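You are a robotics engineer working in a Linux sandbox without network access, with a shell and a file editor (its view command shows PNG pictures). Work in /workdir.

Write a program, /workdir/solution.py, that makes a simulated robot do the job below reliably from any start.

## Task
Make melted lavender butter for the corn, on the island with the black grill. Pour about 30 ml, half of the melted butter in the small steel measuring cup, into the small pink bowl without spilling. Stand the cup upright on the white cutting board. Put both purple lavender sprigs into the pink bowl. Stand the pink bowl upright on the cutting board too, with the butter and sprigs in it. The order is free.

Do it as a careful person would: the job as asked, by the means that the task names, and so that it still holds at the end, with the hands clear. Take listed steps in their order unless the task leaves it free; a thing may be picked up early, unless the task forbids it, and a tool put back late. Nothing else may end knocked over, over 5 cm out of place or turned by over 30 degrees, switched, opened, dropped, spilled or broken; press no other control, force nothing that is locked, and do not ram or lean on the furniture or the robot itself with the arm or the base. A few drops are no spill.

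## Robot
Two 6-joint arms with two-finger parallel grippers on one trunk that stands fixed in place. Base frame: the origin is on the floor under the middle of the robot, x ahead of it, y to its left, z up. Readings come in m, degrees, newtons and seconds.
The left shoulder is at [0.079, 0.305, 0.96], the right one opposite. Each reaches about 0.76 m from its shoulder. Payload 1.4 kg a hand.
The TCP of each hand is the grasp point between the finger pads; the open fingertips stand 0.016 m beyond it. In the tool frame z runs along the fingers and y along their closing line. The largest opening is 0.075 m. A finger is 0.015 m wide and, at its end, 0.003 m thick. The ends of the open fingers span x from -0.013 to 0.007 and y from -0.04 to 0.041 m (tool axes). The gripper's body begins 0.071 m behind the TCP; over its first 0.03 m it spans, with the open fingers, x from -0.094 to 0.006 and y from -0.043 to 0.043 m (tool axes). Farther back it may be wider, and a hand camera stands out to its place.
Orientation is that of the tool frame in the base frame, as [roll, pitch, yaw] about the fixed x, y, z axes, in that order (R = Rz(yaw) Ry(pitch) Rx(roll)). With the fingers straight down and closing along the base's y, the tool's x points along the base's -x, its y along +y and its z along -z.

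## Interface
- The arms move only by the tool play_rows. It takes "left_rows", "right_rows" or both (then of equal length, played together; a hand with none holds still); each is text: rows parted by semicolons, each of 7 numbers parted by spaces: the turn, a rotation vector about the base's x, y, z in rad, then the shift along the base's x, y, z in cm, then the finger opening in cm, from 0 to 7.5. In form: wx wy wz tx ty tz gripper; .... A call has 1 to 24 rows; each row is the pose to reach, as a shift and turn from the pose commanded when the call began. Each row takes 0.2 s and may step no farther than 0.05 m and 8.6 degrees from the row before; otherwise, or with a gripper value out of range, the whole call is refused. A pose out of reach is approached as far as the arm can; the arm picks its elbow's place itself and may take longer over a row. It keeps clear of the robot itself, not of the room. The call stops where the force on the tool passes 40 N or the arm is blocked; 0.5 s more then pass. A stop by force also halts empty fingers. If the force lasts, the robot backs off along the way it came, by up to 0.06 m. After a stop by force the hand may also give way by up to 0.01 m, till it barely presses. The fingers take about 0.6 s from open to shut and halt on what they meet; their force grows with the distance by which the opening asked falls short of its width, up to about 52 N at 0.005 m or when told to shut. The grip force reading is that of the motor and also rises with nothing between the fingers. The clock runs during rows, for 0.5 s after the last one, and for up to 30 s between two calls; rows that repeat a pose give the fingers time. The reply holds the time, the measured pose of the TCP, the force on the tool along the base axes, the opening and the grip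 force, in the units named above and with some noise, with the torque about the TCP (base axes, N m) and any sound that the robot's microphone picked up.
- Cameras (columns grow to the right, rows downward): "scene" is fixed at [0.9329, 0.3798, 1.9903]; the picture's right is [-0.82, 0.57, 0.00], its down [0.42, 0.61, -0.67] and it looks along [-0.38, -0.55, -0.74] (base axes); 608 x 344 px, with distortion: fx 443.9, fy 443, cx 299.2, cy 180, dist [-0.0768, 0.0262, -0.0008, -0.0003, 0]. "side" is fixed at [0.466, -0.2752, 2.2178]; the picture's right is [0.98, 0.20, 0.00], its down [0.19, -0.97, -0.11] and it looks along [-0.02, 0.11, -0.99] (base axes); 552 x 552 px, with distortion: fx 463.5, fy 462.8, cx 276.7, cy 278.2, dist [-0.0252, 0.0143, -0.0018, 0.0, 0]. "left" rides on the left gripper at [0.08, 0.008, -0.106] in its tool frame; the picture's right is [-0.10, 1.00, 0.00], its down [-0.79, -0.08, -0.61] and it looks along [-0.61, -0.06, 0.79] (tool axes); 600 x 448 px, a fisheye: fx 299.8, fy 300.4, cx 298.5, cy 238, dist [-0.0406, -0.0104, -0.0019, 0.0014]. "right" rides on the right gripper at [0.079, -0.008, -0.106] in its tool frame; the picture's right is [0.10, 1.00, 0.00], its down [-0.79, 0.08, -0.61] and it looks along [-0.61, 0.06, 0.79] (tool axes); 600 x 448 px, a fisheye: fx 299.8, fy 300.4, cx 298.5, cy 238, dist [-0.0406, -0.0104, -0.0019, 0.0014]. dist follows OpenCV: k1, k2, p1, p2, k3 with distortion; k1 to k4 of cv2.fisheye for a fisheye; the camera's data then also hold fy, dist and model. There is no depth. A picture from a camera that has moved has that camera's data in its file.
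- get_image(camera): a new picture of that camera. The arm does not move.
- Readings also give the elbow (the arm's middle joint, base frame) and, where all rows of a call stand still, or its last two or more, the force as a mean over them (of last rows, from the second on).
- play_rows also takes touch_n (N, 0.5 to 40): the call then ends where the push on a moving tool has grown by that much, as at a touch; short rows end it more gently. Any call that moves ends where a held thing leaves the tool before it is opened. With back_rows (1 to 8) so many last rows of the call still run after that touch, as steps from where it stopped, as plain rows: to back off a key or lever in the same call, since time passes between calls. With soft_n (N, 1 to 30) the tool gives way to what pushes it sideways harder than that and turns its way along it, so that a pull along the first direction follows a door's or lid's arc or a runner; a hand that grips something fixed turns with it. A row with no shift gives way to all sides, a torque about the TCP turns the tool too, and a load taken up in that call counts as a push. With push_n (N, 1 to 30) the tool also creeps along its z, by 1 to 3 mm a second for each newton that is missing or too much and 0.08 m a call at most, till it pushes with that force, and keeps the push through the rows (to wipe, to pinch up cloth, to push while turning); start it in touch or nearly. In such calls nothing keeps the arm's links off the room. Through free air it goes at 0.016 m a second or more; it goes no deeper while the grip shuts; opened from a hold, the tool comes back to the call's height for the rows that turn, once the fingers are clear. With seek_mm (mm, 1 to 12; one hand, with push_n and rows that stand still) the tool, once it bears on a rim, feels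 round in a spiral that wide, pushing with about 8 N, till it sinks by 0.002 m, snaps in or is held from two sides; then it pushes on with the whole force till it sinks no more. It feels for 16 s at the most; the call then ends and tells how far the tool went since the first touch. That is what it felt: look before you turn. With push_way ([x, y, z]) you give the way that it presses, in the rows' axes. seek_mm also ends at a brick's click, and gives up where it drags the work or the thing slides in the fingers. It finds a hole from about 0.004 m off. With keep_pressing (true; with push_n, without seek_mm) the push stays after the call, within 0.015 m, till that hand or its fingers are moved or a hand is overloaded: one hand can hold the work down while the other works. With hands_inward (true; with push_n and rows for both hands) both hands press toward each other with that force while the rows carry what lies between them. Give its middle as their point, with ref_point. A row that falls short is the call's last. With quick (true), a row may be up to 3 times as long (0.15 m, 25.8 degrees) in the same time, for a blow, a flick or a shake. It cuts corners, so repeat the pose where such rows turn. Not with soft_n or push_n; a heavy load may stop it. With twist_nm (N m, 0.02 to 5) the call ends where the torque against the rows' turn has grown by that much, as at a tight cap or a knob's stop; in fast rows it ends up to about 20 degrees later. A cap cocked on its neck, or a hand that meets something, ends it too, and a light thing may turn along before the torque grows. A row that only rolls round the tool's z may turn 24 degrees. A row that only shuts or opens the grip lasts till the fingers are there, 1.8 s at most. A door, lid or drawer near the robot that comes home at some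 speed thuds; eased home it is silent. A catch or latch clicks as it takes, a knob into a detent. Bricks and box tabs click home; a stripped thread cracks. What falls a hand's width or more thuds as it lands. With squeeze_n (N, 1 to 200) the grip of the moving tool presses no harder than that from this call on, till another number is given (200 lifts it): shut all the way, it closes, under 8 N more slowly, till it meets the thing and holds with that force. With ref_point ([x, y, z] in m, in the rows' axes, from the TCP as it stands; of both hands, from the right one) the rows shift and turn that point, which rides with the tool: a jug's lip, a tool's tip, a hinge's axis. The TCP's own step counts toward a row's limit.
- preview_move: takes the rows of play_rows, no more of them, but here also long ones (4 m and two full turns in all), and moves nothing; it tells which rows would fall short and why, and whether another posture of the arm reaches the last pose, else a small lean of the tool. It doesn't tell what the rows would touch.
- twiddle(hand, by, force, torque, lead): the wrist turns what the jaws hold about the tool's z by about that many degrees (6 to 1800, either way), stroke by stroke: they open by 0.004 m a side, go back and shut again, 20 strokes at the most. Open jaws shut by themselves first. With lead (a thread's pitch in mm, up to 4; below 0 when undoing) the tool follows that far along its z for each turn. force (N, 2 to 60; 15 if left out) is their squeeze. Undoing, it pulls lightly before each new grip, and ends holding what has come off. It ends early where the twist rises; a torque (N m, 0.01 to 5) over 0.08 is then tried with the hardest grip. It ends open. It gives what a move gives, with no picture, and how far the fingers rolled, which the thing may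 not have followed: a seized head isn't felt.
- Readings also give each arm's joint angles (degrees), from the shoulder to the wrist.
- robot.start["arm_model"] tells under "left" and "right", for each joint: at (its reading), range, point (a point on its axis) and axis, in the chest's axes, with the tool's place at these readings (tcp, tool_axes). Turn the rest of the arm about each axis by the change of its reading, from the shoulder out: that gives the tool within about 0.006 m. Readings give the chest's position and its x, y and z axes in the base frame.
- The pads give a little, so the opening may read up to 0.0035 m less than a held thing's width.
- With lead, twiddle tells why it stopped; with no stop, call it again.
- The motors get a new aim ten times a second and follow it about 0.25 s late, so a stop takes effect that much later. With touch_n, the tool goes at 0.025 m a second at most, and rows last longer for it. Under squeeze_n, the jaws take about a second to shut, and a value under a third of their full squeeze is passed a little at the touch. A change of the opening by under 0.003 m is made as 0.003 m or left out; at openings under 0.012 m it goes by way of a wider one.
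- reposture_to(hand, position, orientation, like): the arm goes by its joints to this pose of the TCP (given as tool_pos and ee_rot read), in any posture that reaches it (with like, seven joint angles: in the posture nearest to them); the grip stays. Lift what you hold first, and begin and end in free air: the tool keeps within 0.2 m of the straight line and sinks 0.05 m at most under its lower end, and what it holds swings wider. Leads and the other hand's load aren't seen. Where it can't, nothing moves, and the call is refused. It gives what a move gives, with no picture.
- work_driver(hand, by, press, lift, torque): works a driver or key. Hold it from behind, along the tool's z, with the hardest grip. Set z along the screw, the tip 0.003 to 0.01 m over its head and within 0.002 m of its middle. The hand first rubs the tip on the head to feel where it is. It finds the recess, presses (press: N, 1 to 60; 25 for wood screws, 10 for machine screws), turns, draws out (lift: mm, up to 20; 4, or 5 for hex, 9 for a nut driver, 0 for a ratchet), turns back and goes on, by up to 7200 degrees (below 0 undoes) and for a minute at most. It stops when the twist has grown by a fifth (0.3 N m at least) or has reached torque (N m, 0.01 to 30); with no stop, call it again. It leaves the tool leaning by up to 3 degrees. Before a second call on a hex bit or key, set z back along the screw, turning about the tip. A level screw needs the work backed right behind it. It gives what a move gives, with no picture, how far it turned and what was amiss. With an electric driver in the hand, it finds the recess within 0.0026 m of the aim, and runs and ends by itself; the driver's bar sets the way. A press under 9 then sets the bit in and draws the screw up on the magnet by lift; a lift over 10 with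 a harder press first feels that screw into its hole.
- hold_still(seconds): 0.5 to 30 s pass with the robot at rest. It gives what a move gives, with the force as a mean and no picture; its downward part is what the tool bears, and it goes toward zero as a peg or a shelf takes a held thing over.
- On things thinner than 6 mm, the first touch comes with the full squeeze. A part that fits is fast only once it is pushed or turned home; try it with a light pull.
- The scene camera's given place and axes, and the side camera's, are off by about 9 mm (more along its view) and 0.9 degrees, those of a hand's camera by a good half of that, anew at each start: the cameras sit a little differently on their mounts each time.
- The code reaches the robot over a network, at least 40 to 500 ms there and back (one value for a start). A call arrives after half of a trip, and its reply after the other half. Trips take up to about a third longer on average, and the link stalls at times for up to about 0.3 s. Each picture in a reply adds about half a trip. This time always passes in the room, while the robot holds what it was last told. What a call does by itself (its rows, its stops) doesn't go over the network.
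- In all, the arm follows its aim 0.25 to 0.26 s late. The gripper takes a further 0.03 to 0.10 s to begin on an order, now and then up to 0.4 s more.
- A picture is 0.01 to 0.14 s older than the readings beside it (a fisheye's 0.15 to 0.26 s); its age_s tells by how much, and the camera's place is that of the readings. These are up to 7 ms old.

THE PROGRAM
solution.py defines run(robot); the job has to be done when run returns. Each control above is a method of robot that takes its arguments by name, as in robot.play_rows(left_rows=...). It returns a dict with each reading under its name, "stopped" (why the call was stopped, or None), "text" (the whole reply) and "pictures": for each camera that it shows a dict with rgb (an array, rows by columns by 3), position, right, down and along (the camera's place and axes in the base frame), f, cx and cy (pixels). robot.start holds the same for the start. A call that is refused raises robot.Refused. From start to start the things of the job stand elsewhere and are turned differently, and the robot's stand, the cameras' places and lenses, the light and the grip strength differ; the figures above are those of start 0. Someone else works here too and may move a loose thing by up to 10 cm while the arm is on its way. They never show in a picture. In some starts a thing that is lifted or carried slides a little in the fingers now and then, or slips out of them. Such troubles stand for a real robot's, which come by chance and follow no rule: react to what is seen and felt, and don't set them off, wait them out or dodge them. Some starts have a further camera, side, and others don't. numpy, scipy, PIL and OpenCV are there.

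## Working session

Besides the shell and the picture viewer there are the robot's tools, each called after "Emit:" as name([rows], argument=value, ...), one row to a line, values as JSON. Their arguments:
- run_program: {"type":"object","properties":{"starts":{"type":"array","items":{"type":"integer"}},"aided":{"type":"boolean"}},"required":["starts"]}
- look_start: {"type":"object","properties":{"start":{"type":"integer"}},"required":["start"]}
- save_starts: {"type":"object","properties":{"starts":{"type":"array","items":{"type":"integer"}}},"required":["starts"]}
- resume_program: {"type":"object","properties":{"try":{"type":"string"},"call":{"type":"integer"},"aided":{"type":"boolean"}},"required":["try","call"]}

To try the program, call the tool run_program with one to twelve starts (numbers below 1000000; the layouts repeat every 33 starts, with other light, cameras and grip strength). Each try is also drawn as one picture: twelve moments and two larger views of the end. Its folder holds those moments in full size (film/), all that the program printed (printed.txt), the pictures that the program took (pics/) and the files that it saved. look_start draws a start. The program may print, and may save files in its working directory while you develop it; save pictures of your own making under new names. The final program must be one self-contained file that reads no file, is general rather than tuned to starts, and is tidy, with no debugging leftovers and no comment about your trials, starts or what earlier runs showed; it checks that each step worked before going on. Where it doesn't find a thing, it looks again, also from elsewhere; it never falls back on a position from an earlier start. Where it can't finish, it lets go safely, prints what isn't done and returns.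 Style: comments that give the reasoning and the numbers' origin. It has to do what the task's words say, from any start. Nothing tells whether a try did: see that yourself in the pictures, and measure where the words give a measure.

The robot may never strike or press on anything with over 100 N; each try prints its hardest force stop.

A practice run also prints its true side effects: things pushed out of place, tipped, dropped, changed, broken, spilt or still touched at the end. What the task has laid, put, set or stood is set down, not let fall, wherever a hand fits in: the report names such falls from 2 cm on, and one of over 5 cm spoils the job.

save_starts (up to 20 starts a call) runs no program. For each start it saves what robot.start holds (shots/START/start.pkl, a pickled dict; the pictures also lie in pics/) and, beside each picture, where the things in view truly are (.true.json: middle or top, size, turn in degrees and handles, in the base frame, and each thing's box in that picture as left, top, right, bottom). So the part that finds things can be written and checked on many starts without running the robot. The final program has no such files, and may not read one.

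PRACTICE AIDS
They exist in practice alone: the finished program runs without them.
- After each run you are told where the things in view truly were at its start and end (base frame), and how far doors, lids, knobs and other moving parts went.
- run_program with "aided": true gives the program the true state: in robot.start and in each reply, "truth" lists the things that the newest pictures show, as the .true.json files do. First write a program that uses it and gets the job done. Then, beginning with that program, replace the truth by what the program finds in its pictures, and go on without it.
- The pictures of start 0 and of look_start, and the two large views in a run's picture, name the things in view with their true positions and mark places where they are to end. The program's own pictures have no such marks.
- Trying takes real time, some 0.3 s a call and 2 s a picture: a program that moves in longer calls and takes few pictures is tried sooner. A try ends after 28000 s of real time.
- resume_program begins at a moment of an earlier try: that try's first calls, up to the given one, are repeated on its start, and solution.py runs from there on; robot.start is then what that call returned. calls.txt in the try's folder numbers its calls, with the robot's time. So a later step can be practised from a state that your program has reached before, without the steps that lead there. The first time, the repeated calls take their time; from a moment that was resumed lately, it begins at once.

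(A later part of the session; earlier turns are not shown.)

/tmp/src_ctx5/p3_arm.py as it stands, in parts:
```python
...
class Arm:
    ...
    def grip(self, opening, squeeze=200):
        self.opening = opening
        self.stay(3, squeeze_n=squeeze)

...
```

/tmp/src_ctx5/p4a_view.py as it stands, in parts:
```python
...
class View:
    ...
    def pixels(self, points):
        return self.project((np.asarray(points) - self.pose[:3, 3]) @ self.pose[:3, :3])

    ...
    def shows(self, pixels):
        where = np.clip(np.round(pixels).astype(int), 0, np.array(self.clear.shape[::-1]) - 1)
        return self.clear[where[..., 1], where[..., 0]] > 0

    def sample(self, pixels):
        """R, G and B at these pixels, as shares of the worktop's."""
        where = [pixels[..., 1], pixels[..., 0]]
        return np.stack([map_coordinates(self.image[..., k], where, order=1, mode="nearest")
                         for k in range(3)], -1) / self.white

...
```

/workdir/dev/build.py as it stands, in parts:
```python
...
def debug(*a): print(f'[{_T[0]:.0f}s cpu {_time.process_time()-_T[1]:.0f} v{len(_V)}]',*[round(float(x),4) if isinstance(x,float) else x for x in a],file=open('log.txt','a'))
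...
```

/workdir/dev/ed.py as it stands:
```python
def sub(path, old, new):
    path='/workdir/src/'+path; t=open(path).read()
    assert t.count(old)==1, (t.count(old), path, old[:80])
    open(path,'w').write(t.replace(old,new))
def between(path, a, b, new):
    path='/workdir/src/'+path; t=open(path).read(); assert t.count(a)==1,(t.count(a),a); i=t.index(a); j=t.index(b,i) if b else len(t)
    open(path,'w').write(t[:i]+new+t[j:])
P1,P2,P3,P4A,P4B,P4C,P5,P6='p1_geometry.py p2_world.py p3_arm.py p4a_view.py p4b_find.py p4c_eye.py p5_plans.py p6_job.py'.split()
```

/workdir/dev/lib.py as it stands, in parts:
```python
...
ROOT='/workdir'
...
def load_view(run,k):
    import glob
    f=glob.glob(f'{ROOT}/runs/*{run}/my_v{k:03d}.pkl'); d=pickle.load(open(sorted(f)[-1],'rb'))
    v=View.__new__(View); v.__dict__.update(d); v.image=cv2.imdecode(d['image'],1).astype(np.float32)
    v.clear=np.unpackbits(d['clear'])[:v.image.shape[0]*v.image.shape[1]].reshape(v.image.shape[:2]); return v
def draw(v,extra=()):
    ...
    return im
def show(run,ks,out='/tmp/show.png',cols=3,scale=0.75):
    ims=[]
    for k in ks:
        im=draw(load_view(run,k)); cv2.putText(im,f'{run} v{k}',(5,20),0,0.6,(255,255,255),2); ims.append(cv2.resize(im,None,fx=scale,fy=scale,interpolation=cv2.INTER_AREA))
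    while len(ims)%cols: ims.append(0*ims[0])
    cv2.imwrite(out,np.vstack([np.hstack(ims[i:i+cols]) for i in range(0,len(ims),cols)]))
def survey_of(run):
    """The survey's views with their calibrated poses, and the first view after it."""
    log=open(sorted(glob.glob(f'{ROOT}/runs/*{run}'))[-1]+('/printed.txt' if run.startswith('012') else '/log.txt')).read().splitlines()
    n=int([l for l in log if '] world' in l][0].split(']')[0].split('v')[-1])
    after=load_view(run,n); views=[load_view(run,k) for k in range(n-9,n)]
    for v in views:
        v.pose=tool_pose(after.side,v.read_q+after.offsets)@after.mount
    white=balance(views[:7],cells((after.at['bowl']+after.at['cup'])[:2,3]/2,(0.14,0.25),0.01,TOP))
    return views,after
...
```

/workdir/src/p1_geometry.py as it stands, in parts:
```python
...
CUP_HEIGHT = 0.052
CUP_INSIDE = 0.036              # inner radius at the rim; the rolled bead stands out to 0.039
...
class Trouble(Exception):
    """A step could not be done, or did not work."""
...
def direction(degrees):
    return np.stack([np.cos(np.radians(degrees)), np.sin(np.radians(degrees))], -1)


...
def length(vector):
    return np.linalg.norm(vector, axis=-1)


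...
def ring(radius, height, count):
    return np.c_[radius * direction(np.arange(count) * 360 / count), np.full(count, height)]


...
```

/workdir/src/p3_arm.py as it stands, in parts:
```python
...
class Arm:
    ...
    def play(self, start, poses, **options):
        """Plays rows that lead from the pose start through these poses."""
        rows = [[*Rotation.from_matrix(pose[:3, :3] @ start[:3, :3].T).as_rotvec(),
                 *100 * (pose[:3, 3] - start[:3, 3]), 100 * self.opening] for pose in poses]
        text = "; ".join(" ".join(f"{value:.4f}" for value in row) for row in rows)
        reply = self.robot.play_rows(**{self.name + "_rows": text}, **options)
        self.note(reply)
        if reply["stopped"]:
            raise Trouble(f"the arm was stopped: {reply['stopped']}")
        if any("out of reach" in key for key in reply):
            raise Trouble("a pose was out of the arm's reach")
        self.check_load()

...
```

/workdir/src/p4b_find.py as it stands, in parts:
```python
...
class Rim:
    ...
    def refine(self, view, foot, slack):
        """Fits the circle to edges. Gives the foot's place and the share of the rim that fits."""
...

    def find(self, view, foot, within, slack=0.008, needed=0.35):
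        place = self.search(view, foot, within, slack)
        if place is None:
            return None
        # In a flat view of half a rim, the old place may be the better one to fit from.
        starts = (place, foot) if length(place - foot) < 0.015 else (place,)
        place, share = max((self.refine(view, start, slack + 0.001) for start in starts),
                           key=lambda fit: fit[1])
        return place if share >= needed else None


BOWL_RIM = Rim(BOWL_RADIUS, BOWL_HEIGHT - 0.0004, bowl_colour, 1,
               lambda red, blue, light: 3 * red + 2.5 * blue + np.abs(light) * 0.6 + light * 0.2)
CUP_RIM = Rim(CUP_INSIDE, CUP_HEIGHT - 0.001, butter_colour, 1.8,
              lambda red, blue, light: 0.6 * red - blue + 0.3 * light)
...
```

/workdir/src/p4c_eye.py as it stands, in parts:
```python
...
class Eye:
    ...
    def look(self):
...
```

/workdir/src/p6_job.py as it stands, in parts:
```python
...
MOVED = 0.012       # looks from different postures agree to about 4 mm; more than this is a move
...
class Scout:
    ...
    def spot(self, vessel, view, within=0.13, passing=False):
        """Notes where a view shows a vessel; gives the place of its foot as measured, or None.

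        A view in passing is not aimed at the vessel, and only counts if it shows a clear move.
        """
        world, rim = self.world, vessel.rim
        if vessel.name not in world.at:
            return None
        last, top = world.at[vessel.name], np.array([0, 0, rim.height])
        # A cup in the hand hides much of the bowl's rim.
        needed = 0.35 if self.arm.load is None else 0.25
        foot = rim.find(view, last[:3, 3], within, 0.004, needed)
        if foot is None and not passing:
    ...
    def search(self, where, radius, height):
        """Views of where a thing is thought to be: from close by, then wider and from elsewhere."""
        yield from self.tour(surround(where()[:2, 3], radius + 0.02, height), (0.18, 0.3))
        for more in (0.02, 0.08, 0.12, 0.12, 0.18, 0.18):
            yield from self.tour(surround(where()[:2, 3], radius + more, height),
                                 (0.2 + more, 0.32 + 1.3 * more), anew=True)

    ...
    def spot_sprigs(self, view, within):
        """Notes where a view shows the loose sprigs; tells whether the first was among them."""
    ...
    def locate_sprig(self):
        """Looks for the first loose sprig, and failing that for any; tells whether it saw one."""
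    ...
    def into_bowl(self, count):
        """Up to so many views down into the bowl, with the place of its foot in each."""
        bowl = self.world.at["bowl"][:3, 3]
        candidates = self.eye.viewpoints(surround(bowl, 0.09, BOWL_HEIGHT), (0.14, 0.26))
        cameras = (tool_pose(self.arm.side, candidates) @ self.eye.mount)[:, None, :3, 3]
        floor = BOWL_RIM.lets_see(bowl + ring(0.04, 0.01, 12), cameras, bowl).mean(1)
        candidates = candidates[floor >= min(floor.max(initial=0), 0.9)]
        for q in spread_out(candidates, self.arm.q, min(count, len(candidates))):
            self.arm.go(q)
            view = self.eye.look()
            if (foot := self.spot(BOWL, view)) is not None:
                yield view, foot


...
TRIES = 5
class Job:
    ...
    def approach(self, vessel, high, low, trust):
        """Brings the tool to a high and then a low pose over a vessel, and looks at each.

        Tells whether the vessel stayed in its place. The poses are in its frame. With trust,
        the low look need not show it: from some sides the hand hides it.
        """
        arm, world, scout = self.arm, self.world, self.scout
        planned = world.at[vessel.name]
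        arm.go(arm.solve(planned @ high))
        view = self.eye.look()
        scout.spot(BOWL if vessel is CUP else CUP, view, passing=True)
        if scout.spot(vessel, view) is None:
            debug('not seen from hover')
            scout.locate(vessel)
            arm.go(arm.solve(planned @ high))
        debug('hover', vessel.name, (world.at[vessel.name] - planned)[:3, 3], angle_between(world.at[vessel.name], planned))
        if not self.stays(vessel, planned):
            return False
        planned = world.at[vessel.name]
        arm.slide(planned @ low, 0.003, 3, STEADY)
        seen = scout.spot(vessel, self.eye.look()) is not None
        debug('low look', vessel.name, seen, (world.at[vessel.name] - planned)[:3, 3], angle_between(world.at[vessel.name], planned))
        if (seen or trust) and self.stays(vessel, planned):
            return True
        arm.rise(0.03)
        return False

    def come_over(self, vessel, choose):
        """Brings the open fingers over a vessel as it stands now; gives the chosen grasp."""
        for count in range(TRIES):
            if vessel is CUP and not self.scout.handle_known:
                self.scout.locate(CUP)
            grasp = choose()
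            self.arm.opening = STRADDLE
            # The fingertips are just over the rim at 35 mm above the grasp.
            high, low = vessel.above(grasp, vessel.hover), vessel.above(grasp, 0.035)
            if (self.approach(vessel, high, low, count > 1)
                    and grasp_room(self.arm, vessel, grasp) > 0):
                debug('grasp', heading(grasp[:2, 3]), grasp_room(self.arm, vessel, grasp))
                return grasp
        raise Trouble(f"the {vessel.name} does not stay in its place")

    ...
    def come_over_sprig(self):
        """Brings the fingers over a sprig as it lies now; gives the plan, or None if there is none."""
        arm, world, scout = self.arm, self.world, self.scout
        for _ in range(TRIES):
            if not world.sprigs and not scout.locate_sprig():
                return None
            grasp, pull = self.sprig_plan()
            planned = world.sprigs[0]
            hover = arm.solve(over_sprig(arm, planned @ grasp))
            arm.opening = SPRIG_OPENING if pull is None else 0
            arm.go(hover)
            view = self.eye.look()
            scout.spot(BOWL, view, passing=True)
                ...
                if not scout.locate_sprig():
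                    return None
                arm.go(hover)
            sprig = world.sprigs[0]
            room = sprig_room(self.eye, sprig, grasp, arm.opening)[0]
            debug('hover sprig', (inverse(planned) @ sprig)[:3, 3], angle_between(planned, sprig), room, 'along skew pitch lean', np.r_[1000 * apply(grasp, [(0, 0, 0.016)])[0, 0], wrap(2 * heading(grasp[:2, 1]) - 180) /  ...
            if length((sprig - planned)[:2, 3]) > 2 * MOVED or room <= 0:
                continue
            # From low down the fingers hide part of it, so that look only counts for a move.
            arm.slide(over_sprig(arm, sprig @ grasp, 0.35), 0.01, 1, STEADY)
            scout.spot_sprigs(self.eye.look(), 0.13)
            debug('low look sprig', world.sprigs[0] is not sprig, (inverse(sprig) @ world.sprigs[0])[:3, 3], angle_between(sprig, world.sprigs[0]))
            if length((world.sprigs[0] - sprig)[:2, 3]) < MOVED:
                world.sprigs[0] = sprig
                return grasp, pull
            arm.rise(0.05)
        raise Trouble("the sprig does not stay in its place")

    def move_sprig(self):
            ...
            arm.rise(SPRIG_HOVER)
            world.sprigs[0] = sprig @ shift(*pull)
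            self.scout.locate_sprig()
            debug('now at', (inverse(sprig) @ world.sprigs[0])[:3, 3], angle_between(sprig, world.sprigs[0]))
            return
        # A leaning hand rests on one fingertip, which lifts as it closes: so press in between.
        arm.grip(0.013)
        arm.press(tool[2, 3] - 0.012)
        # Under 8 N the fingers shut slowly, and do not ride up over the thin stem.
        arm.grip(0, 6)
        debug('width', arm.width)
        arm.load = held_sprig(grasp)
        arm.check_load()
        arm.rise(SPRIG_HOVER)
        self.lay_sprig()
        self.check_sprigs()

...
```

```bash
cd /workdir; cat src/p4a_view.py src/p4c_eye.py
```

```text
# ---------------------------------------------------------------------------------------------
# Pictures. Light and colour cast differ, so all colours are taken relative to the worktop's:
# red is log(R/G), blue is log(B/G) and light is log(G), and all three are 0 on the worktop.
# ---------------------------------------------------------------------------------------------
PICTURE_CIRCLE = 1.0    # the fisheye's picture ends at this many focal lengths from its centre


class View:
    """A picture with the pose of its camera (x to the right, y down, z along the view)."""

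    def __init__(self, picture):
        axes = np.array([picture["right"], picture["down"], picture["along"]], float).T
        self.pose = make_pose(Rotation.from_matrix(axes).as_matrix(), picture["position"])
        self.focal = np.array([picture["f"], picture.get("fy", picture["f"])])
        self.centre = np.array([picture["cx"], picture["cy"]])
        self.fisheye = picture.get("model") == "fisheye"
        self.lens = np.array(picture.get("dist", np.zeros(5)), float)
        self.image = cv2.GaussianBlur(picture["rgb"].astype(np.float32), (0, 0), 0.6)
        self.white = np.ones(3)
        self.clear = np.zeros(self.image.shape[:2], np.uint8)   # 1 where it shows the room
        self.clear[2:-2, 2:-2] = 1
        if self.fisheye:
            rows, columns = np.indices(self.clear.shape)
            off_centre = length((np.dstack([columns, rows]) - self.centre) / self.focal)
            self.clear[off_centre > PICTURE_CIRCLE] = 0

    def project(self, points):
        """The pixels of points that are given in the camera's frame."""
        if self.fisheye:
            off = length(points[..., :2]) + 1e-12
            angle = np.minimum(np.arctan2(off, points[..., 2]), 1.4)
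            scale = angle * np.polyval(np.r_[self.lens[::-1], 1], angle**2) / off
            return points[..., :2] * scale[..., None] * self.focal + self.centre
        flat = np.clip(points[..., :2] / np.maximum(points[..., 2:], 1e-3), -1.2, 1.2)
        k1, k2, p1, p2, k3 = self.lens
        square = (flat**2).sum(-1, keepdims=True)
        bent = (flat * (np.polyval([k3, k2, k1, 1], square) + 2 * (flat @ [p2, p1])[..., None])
                + square * [p2, p1])
        return bent * self.focal + self.centre

    def pixels(self, points):
        return self.project((np.asarray(points) - self.pose[:3, 3]) @ self.pose[:3, :3])

    def hide(self, points, margin=4):
        """Marks what lies behind these points (in the camera's frame) as not seen."""
        hull = cv2.convexHull(np.round(self.project(points)).astype(np.int32))
        cv2.fillConvexPoly(self.clear, hull, 0)
        cv2.polylines(self.clear, [hull], True, 0, 2 * margin)

    def shows(self, pixels):
        where = np.clip(np.round(pixels).astype(int), 0, np.array(self.clear.shape[::-1]) - 1)
        return self.clear[where[..., 1], where[..., 0]] > 0

    def sample(self, pixels):
        """R, G and B at these pixels, as shares of the worktop's."""
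        where = [pixels[..., 1], pixels[..., 0]]
        return np.stack([map_coordinates(self.image[..., k], where, order=1, mode="nearest")
                         for k in range(3)], -1) / self.white

    def colours(self, points):
        """red, blue and light where the picture shows these points, and whether it does."""
        pixels = self.pixels(points)
        r, g, b = np.moveaxis(np.log(self.sample(pixels) + 0.03), -1, 0)
        return r - g, b - g, g, self.shows(pixels)

    def bright_colours(self, points):
        """R, G and B at those of the points that are seen, and neither dark nor glaring."""
        pixels = self.pixels(points.reshape(-1, 3))
        rgb = (self.sample(pixels) * self.white)[self.shows(pixels)] + 1
        return rgb[(rgb.max(1) < 250) & (rgb[:, 1] > 0.55 * np.percentile(np.r_[rgb[:, 1], 0], 85))]

    def expose(self, white, points):
        """Takes the worktop's tint from white, and its brightness from where it shows."""
        rgb = self.bright_colours(points)
        bare = (np.abs(tint(rgb) - tint(white)) < 0.04).all(1)
        self.white = white * (np.median(rgb[bare, 1]) / white[1] if bare.sum() > 40 else 1)

    def edges(self, points, outward, reach, strength):
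        """Looks for an edge across each point, up to reach pixels to either side.

        strength rates the steps (inner side less outer) in red, blue and light. Gives the
        edges' pixels, the direction across them, and how strong they are: 0 where not seen.
        """
        pixels = self.pixels(points)
        along = self.pixels(points + 0.01 * np.cross([0, 0, 1], outward)) - pixels
        across = along[:, ::-1] * [1, -1] / length(along)[:, None]
        across *= np.sign(((self.pixels(points + 0.01 * outward) - pixels) * across).sum(1))[:, None]
        marks = np.arange(-reach - 1.5, reach + 1.6, 0.5)
        lines = pixels[:, None] + marks[:, None] * across[:, None]
        # Logarithms would shift an edge towards its dark side, so these steps are linear.
        rgb = self.sample(lines)
        r, g, b = np.moveaxis((rgb[:, :-4] - rgb[:, 4:]) / rgb.mean((1, 2), keepdims=True), -1, 0)
        rating = strength(r - g, b - g, g)
        best = 1 + np.argmax(rating[:, 1:-1], 1)
        before, peak, after = np.take_along_axis(rating, best[:, None] + [-1, 0, 1], 1).T
        is_peak = (peak >= before) & (peak >= after) & self.shows(lines).all(1)
        between = np.where(is_peak, (before - after) / (before - 2 * peak + after - 1e-9), 0) / 4
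        return pixels + (marks[2 + best] + between)[:, None] * across, across, peak * is_peak


def on_level(view, point, height):
    """The point at that height which the view shows in the same pixel."""
    camera = view.pose[:3, 3]
    return camera + (point - camera) * (height - camera[2]) / (point[2] - camera[2])


def tint(rgb):
    return np.log(rgb[..., ::2] / rgb[..., 1:2])


def balance(views, points):
    """Finds the worktop's colour in views of one camera, from points that are mostly on it."""
    rgb = np.concatenate([view.bright_colours(points) for view in views] + [[(170, 170, 170)]])
    tints = tint(rgb)
    # Board, bowl and towel are all bluer than the worktop, so it is the yellowest large cluster.
    crowd = (np.abs(tints[::len(tints) // 300 + 1, None] - tints) < 0.02).all(-1).sum(1)
    common = tints[::len(tints) // 300 + 1][crowd >= 0.5 * crowd.max()]
    middle = common[np.argmin(common[:, 1])]
    for _ in range(4):
        bare = (np.abs(tints - middle) < 0.035).all(1)
        middle = np.median(tints[bare], 0)
    white = np.exp(np.insert(middle, 1, 0)) * np.median(rgb[bare, 1])
    for view in views:
        view.expose(white, points)
    return white


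def cells(centre, half, step, height):
    """A level grid of points round a centre."""
    x, y = np.meshgrid(*[c + step * np.arange(-round(h / step), round(h / step) + 1)
                         for c, h in zip(centre[:2], np.broadcast_to(half, 2))], indexing="ij")
    return np.dstack([x, y, np.full(x.shape, height)])


def mean_under(values, seen, kernel):
    """For each place of the kernel: the mean of the seen values under it, and the share seen."""
    kernel = kernel.astype(np.float32) / kernel.sum()
    total, share = (cv2.filter2D(a.astype(np.float32), -1, kernel, borderType=cv2.BORDER_CONSTANT)
                    for a in (values * seen, seen))
    return total / np.maximum(share, 0.25), share


def robust_fit(residuals, start, priors, scale, rounds=6):
    """Gauss-Newton that heeds residuals beyond scale less and less (Cauchy's weights).

    priors tells by how much each unknown may differ from 0, as a residual differs by 1.
    """
    values, priors = np.array(start, float), np.asarray(priors, float)
    for _ in range(rounds):
        now = residuals(values)
        slopes = np.array([(residuals(values + step) - now) / 1e-3
                           for step in 1e-3 * np.diag(priors)]).reshape(len(priors), -1)
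        weighted = slopes / (1 + (now / scale)**2)
        values -= priors * np.linalg.solve(weighted @ slopes.T + np.eye(len(priors)),
                                           weighted @ now + values / priors)
    return values


# ---------------------------------------------------------------------------------------------
# The hand's camera.
# ---------------------------------------------------------------------------------------------
def fingertips(opening):
    """The middles of the edges with which the fingers end, on the camera's side."""
    return np.array([(0.005, sign * (opening / 2 + 0.0015), FINGERTIP) for sign in (-1, 1)])


class Eye:
    def __init__(self, robot, arm):
        self.robot, self.arm = robot, arm
        self.first = View(robot.start["pictures"][arm.name])
        self.given_mount = inverse(arm.read_pose) @ self.first.pose     # on the tool
        self.mount, self.seat = self.given_mount, np.zeros(6)
        self.white = None

    def place(self, view, opening, load=None):
        """Blanks out the gripper and its load in a view."""
        balls = hand_balls(opening)
        to_camera = inverse(self.mount)
        corners = np.r_[np.eye(3), -np.eye(3)]
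        fingers = balls[balls[:, 2] > -0.08]
        parts = [(to_camera, fingers[fingers[:, 1] * sign > 0]) for sign in (-1, 1)]
        parts.append((to_camera, np.array([(x, y, z, 0.004) for x in (0.004, -0.09)
                                           for y in (-0.05, 0.05) for z in (-0.068, -0.15)])))
        if load is not None:
            # One outline round both a cup and its handle would also hide what lies beside them.
            # What sticks out far swings by some mm with the load's seat in the fingers.
            far = length(load.balls[:, :2]) > 0.045
            parts += [(to_camera @ load.pose, part)
                      for part in (load.balls[~far], load.balls[far] + [0, 0, 0, 0.006])]
        for pose, part in parts:
            view.hide(apply(pose, (part[:, None, :3] + part[:, None, 3:] * corners).reshape(-1, 3)))
        return view

    def look(self):
        # A picture is up to 0.26 s old, and the arm has to have been at rest by then.
        self.arm.wait(0.5)
        view = View(self.robot.get_image(camera=self.arm.name)["pictures"][self.arm.name])
        view.read_q, view.pose = self.arm.read_q, self.arm.pose @ self.mount
        self.place(view, self.arm.width, self.arm.load)
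        worktop = cells((0.58, view.pose[1, 3]), (0.24, 0.3), 0.01, TOP)
        if self.white is None:
            balance([view], worktop)
        else:
            view.expose(self.white, worktop)
        return view

    def sight(self, opening, load=None):
        """Gives a test of whether points would be in the picture from poses of the tool."""
        blank = copy.copy(self.first)
        blank.clear = blank.clear.copy()
        self.place(blank, opening, load)
        return lambda tool, points: blank.shows(
            blank.project(apply(inverse(tool @ self.mount), points)))

    def viewpoints(self, wanted, distances, count=30000):
        """Random joint angles, clear of everything, from which all the wanted points are seen."""
        arm, target = self.arm, np.mean(wanted, 0)
        swing, tilt, lean, roll, far, across, up = arm.random.uniform(
            (-25, -5, -30, -130, distances[0], -0.5, -0.7), (25, 65, 30, 130, distances[1], 0.5, 0),
            (count, 7)).T
        ahead = heading(target - shoulder(arm.side))
        cameras = (turn("z", ahead + swing) @ turn("y", -tilt)
                   @ turn("x", lean) @ turn("z", roll) @ FINGERS_DOWN @ self.mount)
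        ray = np.c_[across, up, np.ones(count)]
        ray = (cameras[:, :3, :3] @ (ray / length(ray)[:, None])[..., None])[..., 0]
        cameras[:, :3, 3] = target - far[:, None] * ray
        tools = cameras @ inverse(self.mount)
        q = arm.solve(tools)
        # From under 33 degrees above the worktop, rims are too flat to be measured well.
        q = q[self.sight(arm.opening)(tools, wanted).all(1) & (-ray[:, 2] > np.sin(np.radians(33)))
              & (arm.reach_left(q) > 4) & (np.abs(arm.side * q[:, 0] - ahead) < 40)]
        # The fingers stay above the bowl's rim, wherever someone may put the bowl meanwhile.
        q = q[tool_pose(arm.side, q)[:, 2, 3] > TOP + BOWL_HEIGHT + 0.04]
        return q[arm.room(q) > 0.02]

    def calibrate(self, views, tips, sightings, board=None):
        """Finds the joints' offsets and the camera's seat, and corrects the views by them.

        They are what makes all views agree on where each thing is, and the fingertips appear
        where they do. sightings: (view, rim, middle of the rim in the camera's frame).
        Gives the median miss, which is under 1 if all is as expected.
        """
        arm = self.arm
        rims = list(dict.fromkeys(rim for _, rim, _ in sightings))
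        which = np.array([rims.index(rim) for _, rim, _ in sightings])
        where = [views.index(view) for view, _, _ in sightings]
        seen = np.array([middle for _, _, middle in sightings])
        read_q = np.array([view.read_q for view in views])
        edges = [] if board is None else [board_edges(view, board) for view in views]
        board = np.zeros(3) if board is None else board

        def residuals(values):
            mount = self.given_mount @ small_pose(values[6:12])
            to_camera = inverse(tool_pose(arm.side, read_q + values[:6]) @ mount)
            middles = np.c_[values[15:].reshape(-1, 2), [TOP + rim.height for rim in rims]]
            expected = apply(to_camera[where], middles[which, None])[:, 0]
            # Slack in the joints leaves 1.5 mm, and 0.6 pixels of a rim's size tell its distance.
            misses = [(expected * (length(seen) / length(expected))[:, None] - seen) / 0.0015,
                      np.log(length(expected) / length(seen)) / length(seen)
                      * [500 * rims[k].radius for k in which]]
            for pose, (points, pixels, across) in zip(to_camera, edges):
                points = apply(pose @ board_pose(board + values[12:15]), points)
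                misses.append(((views[0].project(points) - pixels) * across).sum(1) / 2)
            if tips is not None:
                misses.append(2 * (views[0].project(apply(inverse(mount), fingertips(OPEN))) - tips))
            return np.concatenate([miss.ravel() for miss in misses])

        places = np.array([apply(view.pose, [middle])[0, :2] for view, _, middle in sightings])
        values = np.r_[arm.offsets, self.seat, 0, 0, 0,
                       np.ravel([np.median(places[which == k], 0) for k in range(len(rims))])]
        # The errors that the robot's description names: degrees for joints, m and degrees for
        # the camera's seat. The places of the things are free.
        priors = np.r_[1, 1, 1.5, 2.5, 2.5, 2.5, 0.005, 0.005, 0.012, 0.5, 0.5, 0.5, 0.1, 0.1, 10,
                       [10] * 2 * len(rims)]
        for scale in (30, 8, 2) if not edges else (4, 1.5):
            values = robust_fit(residuals, values, priors, scale, 4)
        arm.offsets, self.seat = values[:6], values[6:12]
        self.mount = self.given_mount @ small_pose(self.seat)
        for view in views:
            view.pose = tool_pose(arm.side, view.read_q + arm.offsets) @ self.mount
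        return np.median(np.abs(residuals(values)))


def spread_out(candidates, start, count):
    """So many of these joint angles as differ most, in an order that keeps the ways short."""
    chosen = list(candidates[np.argsort(length(candidates - start))[:1]])
    while len(chosen) < count:
        apart = length((candidates[:, None] - np.array(chosen)) * [2, 1, 1, 1, 1.3, 0.5]).min(1)
        chosen.append(candidates[np.argmax(apart)])
    tour = [start]
    while chosen:
        tour.append(chosen.pop(np.argmin(length(np.array(chosen) - tour[-1]))))
    return tour[1:]
```

```bash
cd /workdir/dev; cat > /tmp/t_low.py <<'E'
from lib import *
import re
L=[]
for r in sorted(glob.glob(ROOT+'/runs/031*')):
    seen=set()
    for l in open(r+'/log.txt'):
        m=re.search(r'v(\d+)\] low look cup (\w+)',l)
        if m and m.group(2) not in seen:
            seen.add(m.group(2)); L.append((os.path.basename(r),int(m.group(1))-1,m.group(2)))
print(L)
ims=[]
for run,k,ok in L[:12]:
    v=load_view(run,k); im=draw(v); im[v.clear==0]=(im[v.clear==0]*0.6+np.array([0,60,0])).astype(np.uint8)
    cv2.putText(im,f'{run} v{k} {ok}',(5,20),0,0.6,(255,255,255),2); ims.append(cv2.resize(im[60:400,100:500],None,fx=0.8,fy=0.8))
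    foot=v.at['cup'][:3,3]; p=CUP_RIM.search(v,foot,0.13,0.004)
    print(run,k,ok,None if p is None else p-foot, CUP_RIM.refine(v,foot,0.005)[0]-foot,CUP_RIM.refine(v,foot,0.005)[1], v.shows(v.pixels(foot+ring(CUP_INSIDE,CUP_HEIGHT,40))).mean())
while len(ims)%4: ims.append(0*ims[0])
cv2.imwrite('/tmp/show.png',np.vstack([np.hstack(ims[i:i+4]) for i in range(0,len(ims),4)]))
E
cp /tmp/t_low.py . ; python3 t_low.py
```

```text
[('031_start231', 12, 'False'), ('031_start231', 14, 'True'), ('031_start232', 12, 'True'), ('031_start233', 12, 'False'), ('031_start234', 12, 'True'), ('031_start235', 12, 'False'), ('031_start236', 12, 'False'), ('031_start237', 12, 'False'), ('031_start237', 14, 'True'), ('031_start238', 12, 'False'), ('031_start239', 12, 'True'), ('031_start240', 12, 'False'), ('031_start241', 12, 'False'), ('031_start242', 12, 'True')]
031_start231 12 False None [ 0.0031 -0.0042 -0.0025] 0.6333333333333333 1.0
031_start231 14 True [ 0.0067 -0.0022 -0.004 ] [ 0.0045 -0.0015 -0.0019] 0.5888888888888889 0.975
031_start232 12 True [0. 0. 0.] [ 0.0035  0.0009 -0.0014] 0.5777777777777777 0.95
031_start233 12 False None [ 0.0114  0.0021 -0.0031] 0.5555555555555556 1.0
031_start234 12 True [0.0022 0.     0.    ] [ 0.0062  0.0005 -0.002 ] 0.6 1.0
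031_start235 12 False None [ 0.0147  0.0053 -0.0032] 0.37777777777777777 1.0
031_start236 12 False None [0.001  0.0015 0.    ] 0.1111111111111111 0.95
031_start237 12 False None [ 0.0061  0.0103 -0.0029] 0.4666666666666667 1.0
031_start237 14 True [-0.0067  0.0112 -0.004 ] [-0.0037  0.0095 -0.0031] 0.5777777777777777 1.0
031_start238 12 False None [ 0.0101  0.0017 -0.0024] 0.4666666666666667 1.0
031_start239 12 True [ 0.0067 -0.0022 -0.004 ] [ 0.0034 -0.0015 -0.0019] 0.6 1.0
031_start240 12 False None [ 0.0066  0.0064 -0.0022] 0.5888888888888889 1.0
```

View /tmp/show.png

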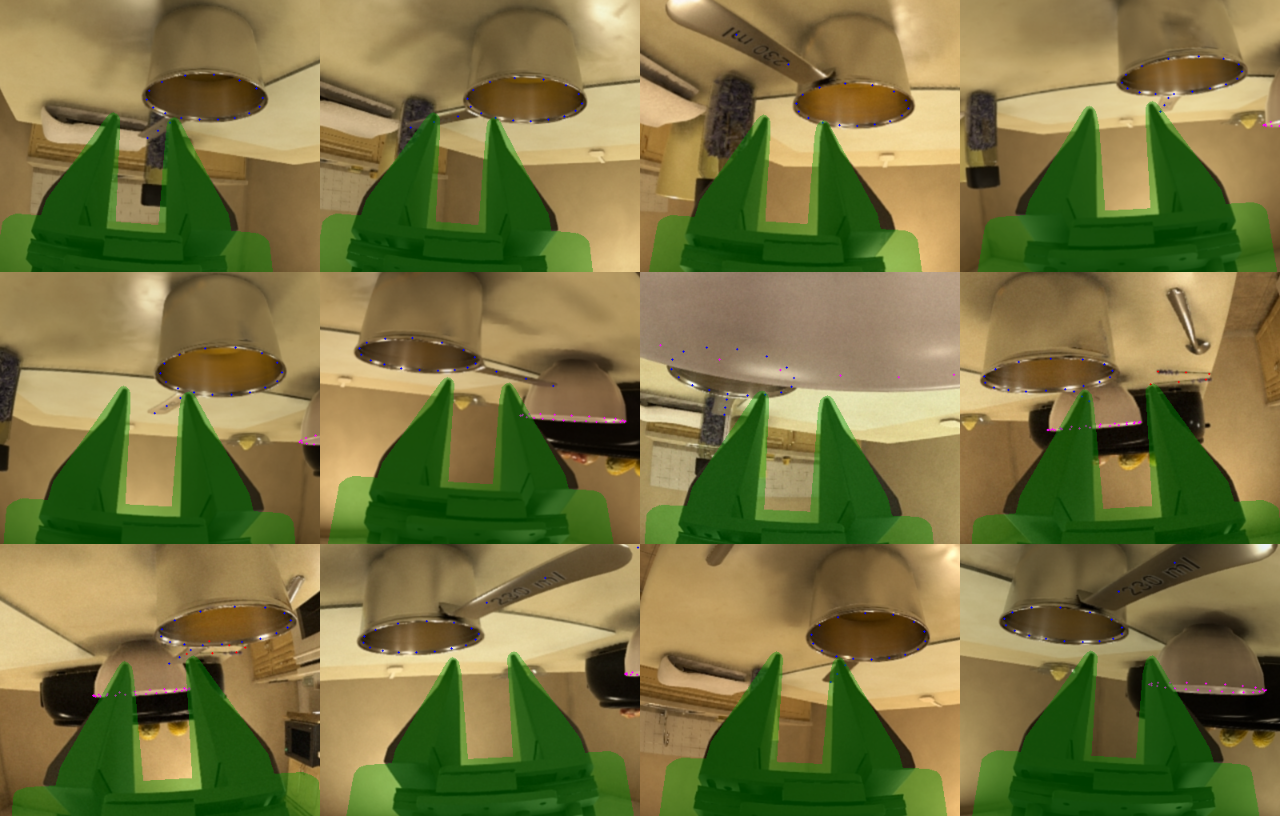

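```bash
cd /workdir/dev; cat > t_low2.py <<'E'
from lib import *
import re
rng=np.random.default_rng(0)
for name,rim in (('cup',CUP_RIM),('bowl',BOWL_RIM)):
  T=[];F=[]
  for r in sorted(glob.glob(ROOT+'/runs/031*')):
    for l in open(r+'/log.txt'):
        m=re.search(r'v(\d+)\] low look %s (\w+)'%name,l)
        if m:
            v=load_view(os.path.basename(r),int(m.group(1))-1); foot=v.at[name][:3,3]
            p,s=rim.refine(v,foot,0.005); T.append((s,length((p-foot)[:2])))
            for _ in range(12):
                d=np.r_[direction(rng.uniform(0,360)),0]*rng.uniform(0.02,0.1)
                p,s=rim.refine(v,foot+d,0.005); F.append((s,length((p-foot-d)[:2]),length(d)))
  T=np.array(T);F=np.array(F)
  print(name,np.sort(T[:,0]).round(2),np.sort(T[:,1]).round(3)); print(' false',np.percentile(F[:,0],[50,90,95,99,100])); print(F[F[:,0]>0.3].round(3))
E
python3 t_low2.py
```

```text
cup [0.11 0.18 0.26 0.26 0.29 0.3  0.38 0.38 0.38 0.46 0.47 0.47 0.49 0.5  0.51 0.53 0.56 0.57 0.58 0.58 0.58 0.59 0.59 0.6  0.6  0.6  0.61 0.63] [0.002 0.004 0.004 0.005 0.005 0.005 0.005 0.006 0.006 0.006 0.008 0.009 0.009 0.009 0.01  0.01  0.01  0.01  0.01  0.012 0.012 0.012 0.012 0.013 0.013 0.015 0.016 0.016]
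 false [0.0556 0.3889 0.4806 0.6222 0.6778]
[[0.622 0.02  0.021]
 [0.389 0.027 0.03 ]
 [0.622 0.015 0.025]
 [0.611 0.038 0.032]
 [0.578 0.024 0.024]
 [0.644 0.036 0.028]
 [0.556 0.031 0.022]
 [0.5   0.025 0.021]
 [0.456 0.016 0.025]
 [0.456 0.036 0.032]
 [0.578 0.018 0.03 ]
 [0.589 0.02  0.025]
 [0.444 0.03  0.027]
 [0.4   0.033 0.036]
 [0.522 0.032 0.022]
 [0.489 0.042 0.032]
 [0.4   0.049 0.04 ]
 [0.522 0.012 0.021]
 [0.389 0.017 0.029]
 [0.544 0.028 0.033]
 [0.433 0.032 0.034]
 [0.433 0.031 0.027]
 [0.467 0.011 0.02 ]
 [0.389 0.031 0.034]
 [0.444 0.044 0.036]
 [0.478 0.031 0.032]
 [0.556 0.04  0.035]
 [0.433 0.042 0.032]
 [0.4   0.017 0.032]
 [0.389 0.014 0.026]
 [0.444 0.041 0.033]
 [0.422 0.035 0.022]
 [0.411 0.028 0.035]
 [0.356 0.019 0.035]
 [0.678 0.013 0.021]
 [0.678 0.024 0.026]
 [0.567 0.035 0.039]]
bowl [0.29 0.3  0.38 0.43 0.44 0.48 0.51 0.52 0.52 0.53 0.57 0.6  0.62 0.66 0.68 0.72 0.74 0.77 0.78 0.78 0.78 0.81 0.81 0.82 0.82 0.82 0.83 0.83 0.83 0.83 0.84 0.84 0.86
 0.87 0.87 0.9 ] [0.    0.    0.    0.    0.    0.    0.    0.    0.    0.001 0.001 0.001 0.001 0.001 0.001 0.001 0.001 0.001 0.001 0.001 0.001 0.001 0.001 0.001 0.002 0.002 0.002 0.002
 0.002 0.002 0.002 0.003 0.003 0.004 0.006 0.008]
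 false [0.1333 0.3333 0.4111 0.541  0.8333]
[[0.411 0.02  0.022]
 [0.333 0.025 0.021]
 [0.322 0.001 0.082]
 [0.322 0.004 0.085]
 [0.333 0.005 0.053]
 [0.322 0.006 0.075]
 [0.378 0.008 0.058]
 [0.411 0.02  0.03 ]
 [0.533 0.051 0.052]
 [0.311 0.05  0.065]
 [0.833 0.022 0.022]
 [0.322 0.002 0.083]
 [0.322 0.002 0.095]
 [0.367 0.006 0.081]
 [0.356 0.019 0.09 ]
 [0.411 0.007 0.031]
 [0.389 0.008 0.024]
 [0.456 0.034 0.063]
 [0.389 0.043 0.097]
 [0.533 0.029 0.032]
 [0.522 0.015 0.024]
 [0.456 0.017 0.02 ]
 [0.544 0.033 0.04 ]
 [0.544 0.029 0.034]
 [0.511 0.011 0.031]
 [0.322 0.015 0.05 ]
 [0.478 0.004 0.039]
 [0.389 0.005 0.06 ]
 [0.411 0.05  0.033]
 [0.456 0.008 0.044]
 [0.322 0.004 0.042]
 [0.333 0.003 0.026]
 [0.367 0.029 0.054]
 [0.4   0.029 0.048]
 [0.378 0.016 0.099]
 [0.544 0.02  0.022]
 [0.533 0.031 0.032]
 [0.311 0.005 0.027]
 [0.489 0.027 0.038]
 [0.533 0.025 0.032]
 [0.467 0.016 0.02 ]
 [0.311 0.031 0.099]
 [0.378 0.015 0.023]
 [0.422 0.025 0.031]
 [0.311 0.003 0.03 ]
 [0.356 0.03  0.079]
 [0.322 0.002 0.073]
 [0.356 0.009 0.04 ]
 [0.7   0.015 0.023]
 [0.378 0.015 0.058]
 [0.389 0.014 0.077]
 [0.322 0.04  0.09 ]
 [0.344 0.022 0.087]
 [0.333 0.015 0.078]
 [0.344 0.011 0.046]
 [0.533 0.008 0.022]
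 [0.344 0.014 0.029]
 [0.367 0.006 0.072]
 [0.511 0.021 0.025]
 [0.311 0.03  0.026]]/workdir/src/p4a_view.py:94: RuntimeWarning: invalid value encountered in divide
  r, g, b = np.moveaxis((rgb[:, :-4] - rgb[:, 4:]) / rgb.mean((1, 2), keepdims=True), -1, 0)
```

```bash
cd /workdir; cat > /tmp/e1.py <<'E'
import sys; sys.path.insert(0,'/workdir/dev')
from ed import *
sub(P6,'''        # Under 8 N the fingers shut slowly, and do not ride up over the thin stem.
        arm.grip(0, 6)
        debug('width', arm.width)
''','''        # Under 8 N the fingers shut slowly, and do not ride up over the thin stem. Once they
        # are on it, they take it firmly.
        arm.grip(0, 6)
        debug('width', arm.width)
        arm.grip(0, 15)
        debug('tight', arm.width)
''')
sub(P6,'''        seen = scout.spot(vessel, self.eye.look()) is not None
''','''        view = self.eye.look()
        seen = (scout.spot(vessel, view, passing=True) is not None
                or vessel.rim.is_at(view, planned[:3, 3]))
''')
sub(P6,'''        A view in passing is not aimed at the vessel, and only counts if it shows a clear move.
''','''        A view in passing is not chosen for measuring, and only counts if it shows a clear move.
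''')
sub(P6,'''        for _ in range(TRIES):
            if not world.sprigs and not scout.locate_sprig():''','''        for count in range(TRIES):
            if not world.sprigs and not scout.locate_sprig():''')
sub(P6,'''            # From low down the fingers hide part of it, so that look only counts for a move.
''','''            # From low down the fingers hide some or all of it, so that look only counts for a move.
''')
sub(P6,'''            scout.spot_sprigs(self.eye.look(), 0.13)
''','''            seen = scout.spot_sprigs(self.eye.look(), 0.13)
''')
sub(P6,'''            if length((world.sprigs[0] - sprig)[:2, 3]) < MOVED:
''','''            if (seen or count > 0) and length((world.sprigs[0] - sprig)[:2, 3]) < MOVED:
''')
import ed
P4B='/workdir/src/p4b_find.py'
sub(P4B,'''    def find(self, view, foot, within''','''    def is_at(self, view, foot):
        """Whether the rim's edges lie as expected. That also works in a view that is too flat to
        show the colour inside; such a view tells the distance only to 16 mm."""
        place, share = self.refine(view, foot, 0.005)
        return share > 0.25 and length(place - foot) < 0.017

    def find(self, view, foot, within''')
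sub(P3,'''            raise Trouble("a pose was out of the arm's reach")''','''            debug('REACH', reply["text"], self.q, text)
            raise Trouble("a pose was out of the arm's reach")''')
sub('/workdir/src/p4a_view.py','''        rgb = self.sample(lines)
''','''        rgb = self.sample(lines) + 1e-3
''')
E
python3 /tmp/e1.py && python3 dev/build.py && cat dev/build.py
```

```text
Traceback (most recent call last):
  File "/tmp/e1.py", line 35, in <module>
    sub(P4B,'''    def find(self, view, foot, within''','''    def is_at(self, view, foot):
    ~~~^^^^^^^^^^^^^^^^^^^^^^^^^^^^^^^^^^^^^^^^^^^^^^^^^^^^^^^^^^^^^^^^^^^^^^^^^^^^^^^^^^^^
  File "/workdir/dev/ed.py", line 2, in sub
    path='/workdir/src/'+path; t=open(path).read()
                                 ~~~~^^^^^^
FileNotFoundError: [Errno 2] No such file or directory: '/workdir/src//workdir/src/p4b_find.py'
```

```bash
cd /workdir; cat dev/ed.py; cat > /tmp/e1.py <<'E'
import sys; sys.path.insert(0,'/workdir/dev')
from ed import *
sub('p4b_find.py','''    def find(self, view, foot, within''','''    def is_at(self, view, foot):
        """Whether the rim's edges lie as expected, also in a view too flat to show the colour."""
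        place, share = self.refine(view, foot, 0.005)
        # Such a view tells the distance only to 16 mm.
        return share > 0.25 and length(place - foot) < 0.017

    def find(self, view, foot, within''')
sub(P3,'''            raise Trouble("a pose was out of the arm's reach")''','''            debug('REACH', reply["text"], self.q, text)
            raise Trouble("a pose was out of the arm's reach")''')
sub('p4a_view.py','''        rgb = self.sample(lines)
''','''        rgb = self.sample(lines) + 1e-3
''')
E
python3 /tmp/e1.py && python3 dev/build.py && cat dev/build.py
```

```text
def sub(path, old, new):
    path='/workdir/src/'+path; t=open(path).read()
    assert t.count(old)==1, (t.count(old), path, old[:80])
    open(path,'w').write(t.replace(old,new))
def between(path, a, b, new):
    path='/workdir/src/'+path; t=open(path).read(); assert t.count(a)==1,(t.count(a),a); i=t.index(a); j=t.index(b,i) if b else len(t)
    open(path,'w').write(t[:i]+new+t[j:])
P1,P2,P3,P4A,P4B,P4C,P5,P6='p1_geometry.py p2_world.py p3_arm.py p4a_view.py p4b_find.py p4c_eye.py p5_plans.py p6_job.py'.split()
"""python3 dev/build.py [final]: joins src/ into solution.py; the practice build keeps the debug lines."""
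import glob,sys,re
text=''.join(open(f).read() for f in sorted(glob.glob('/workdir/src/p*.py')))
if 'final' in sys.argv:
    text=''.join(l for l in text.splitlines(True) if not l.lstrip().startswith('debug('))
else:
    text+='''

import time as _time, pickle as _pickle
np.set_printoptions(precision=4,suppress=True,linewidth=250,legacy='1.25')
_T=[0,_time.process_time()]; _V=[]
def debug(*a): print(f'[{_T[0]:.0f}s cpu {_time.process_time()-_T[1]:.0f} v{len(_V)}]',*[round(float(x),4) if isinstance(x,float) else x for x in a],file=open('log.txt','a'))
_note=Arm.note
def _n(self,reply): _note(self,reply); _T[0]=reply['t']
Arm.note=_n
_look=Eye.look
def _l(self):
    v=_look(self); c=copy.copy(v); c.image=v.image.astype(np.uint8); d=dict(c.__dict__,width=self.arm.width,tool=self.arm.pose,load=None if self.arm.load is None else self.arm.load.pose,at=dict(self.arm.world.at),sprigs=list(self.arm.world.sprigs),board=self.arm.world.board,grill=self.arm.world.grill,mount=self.mount,offsets=self.arm.offsets,side=self.arm.side,posts=self.arm.world.posts)
    d['image']=cv2.imencode('.png',c.image)[1]; d['clear']=np.packbits(v.clear); _pickle.dump(d,open(f'my_v{len(_V):03d}.pkl','wb')); _V.append(0); return v
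Eye.look=_l
'''
open('/workdir/solution.py','w').write(text)
```

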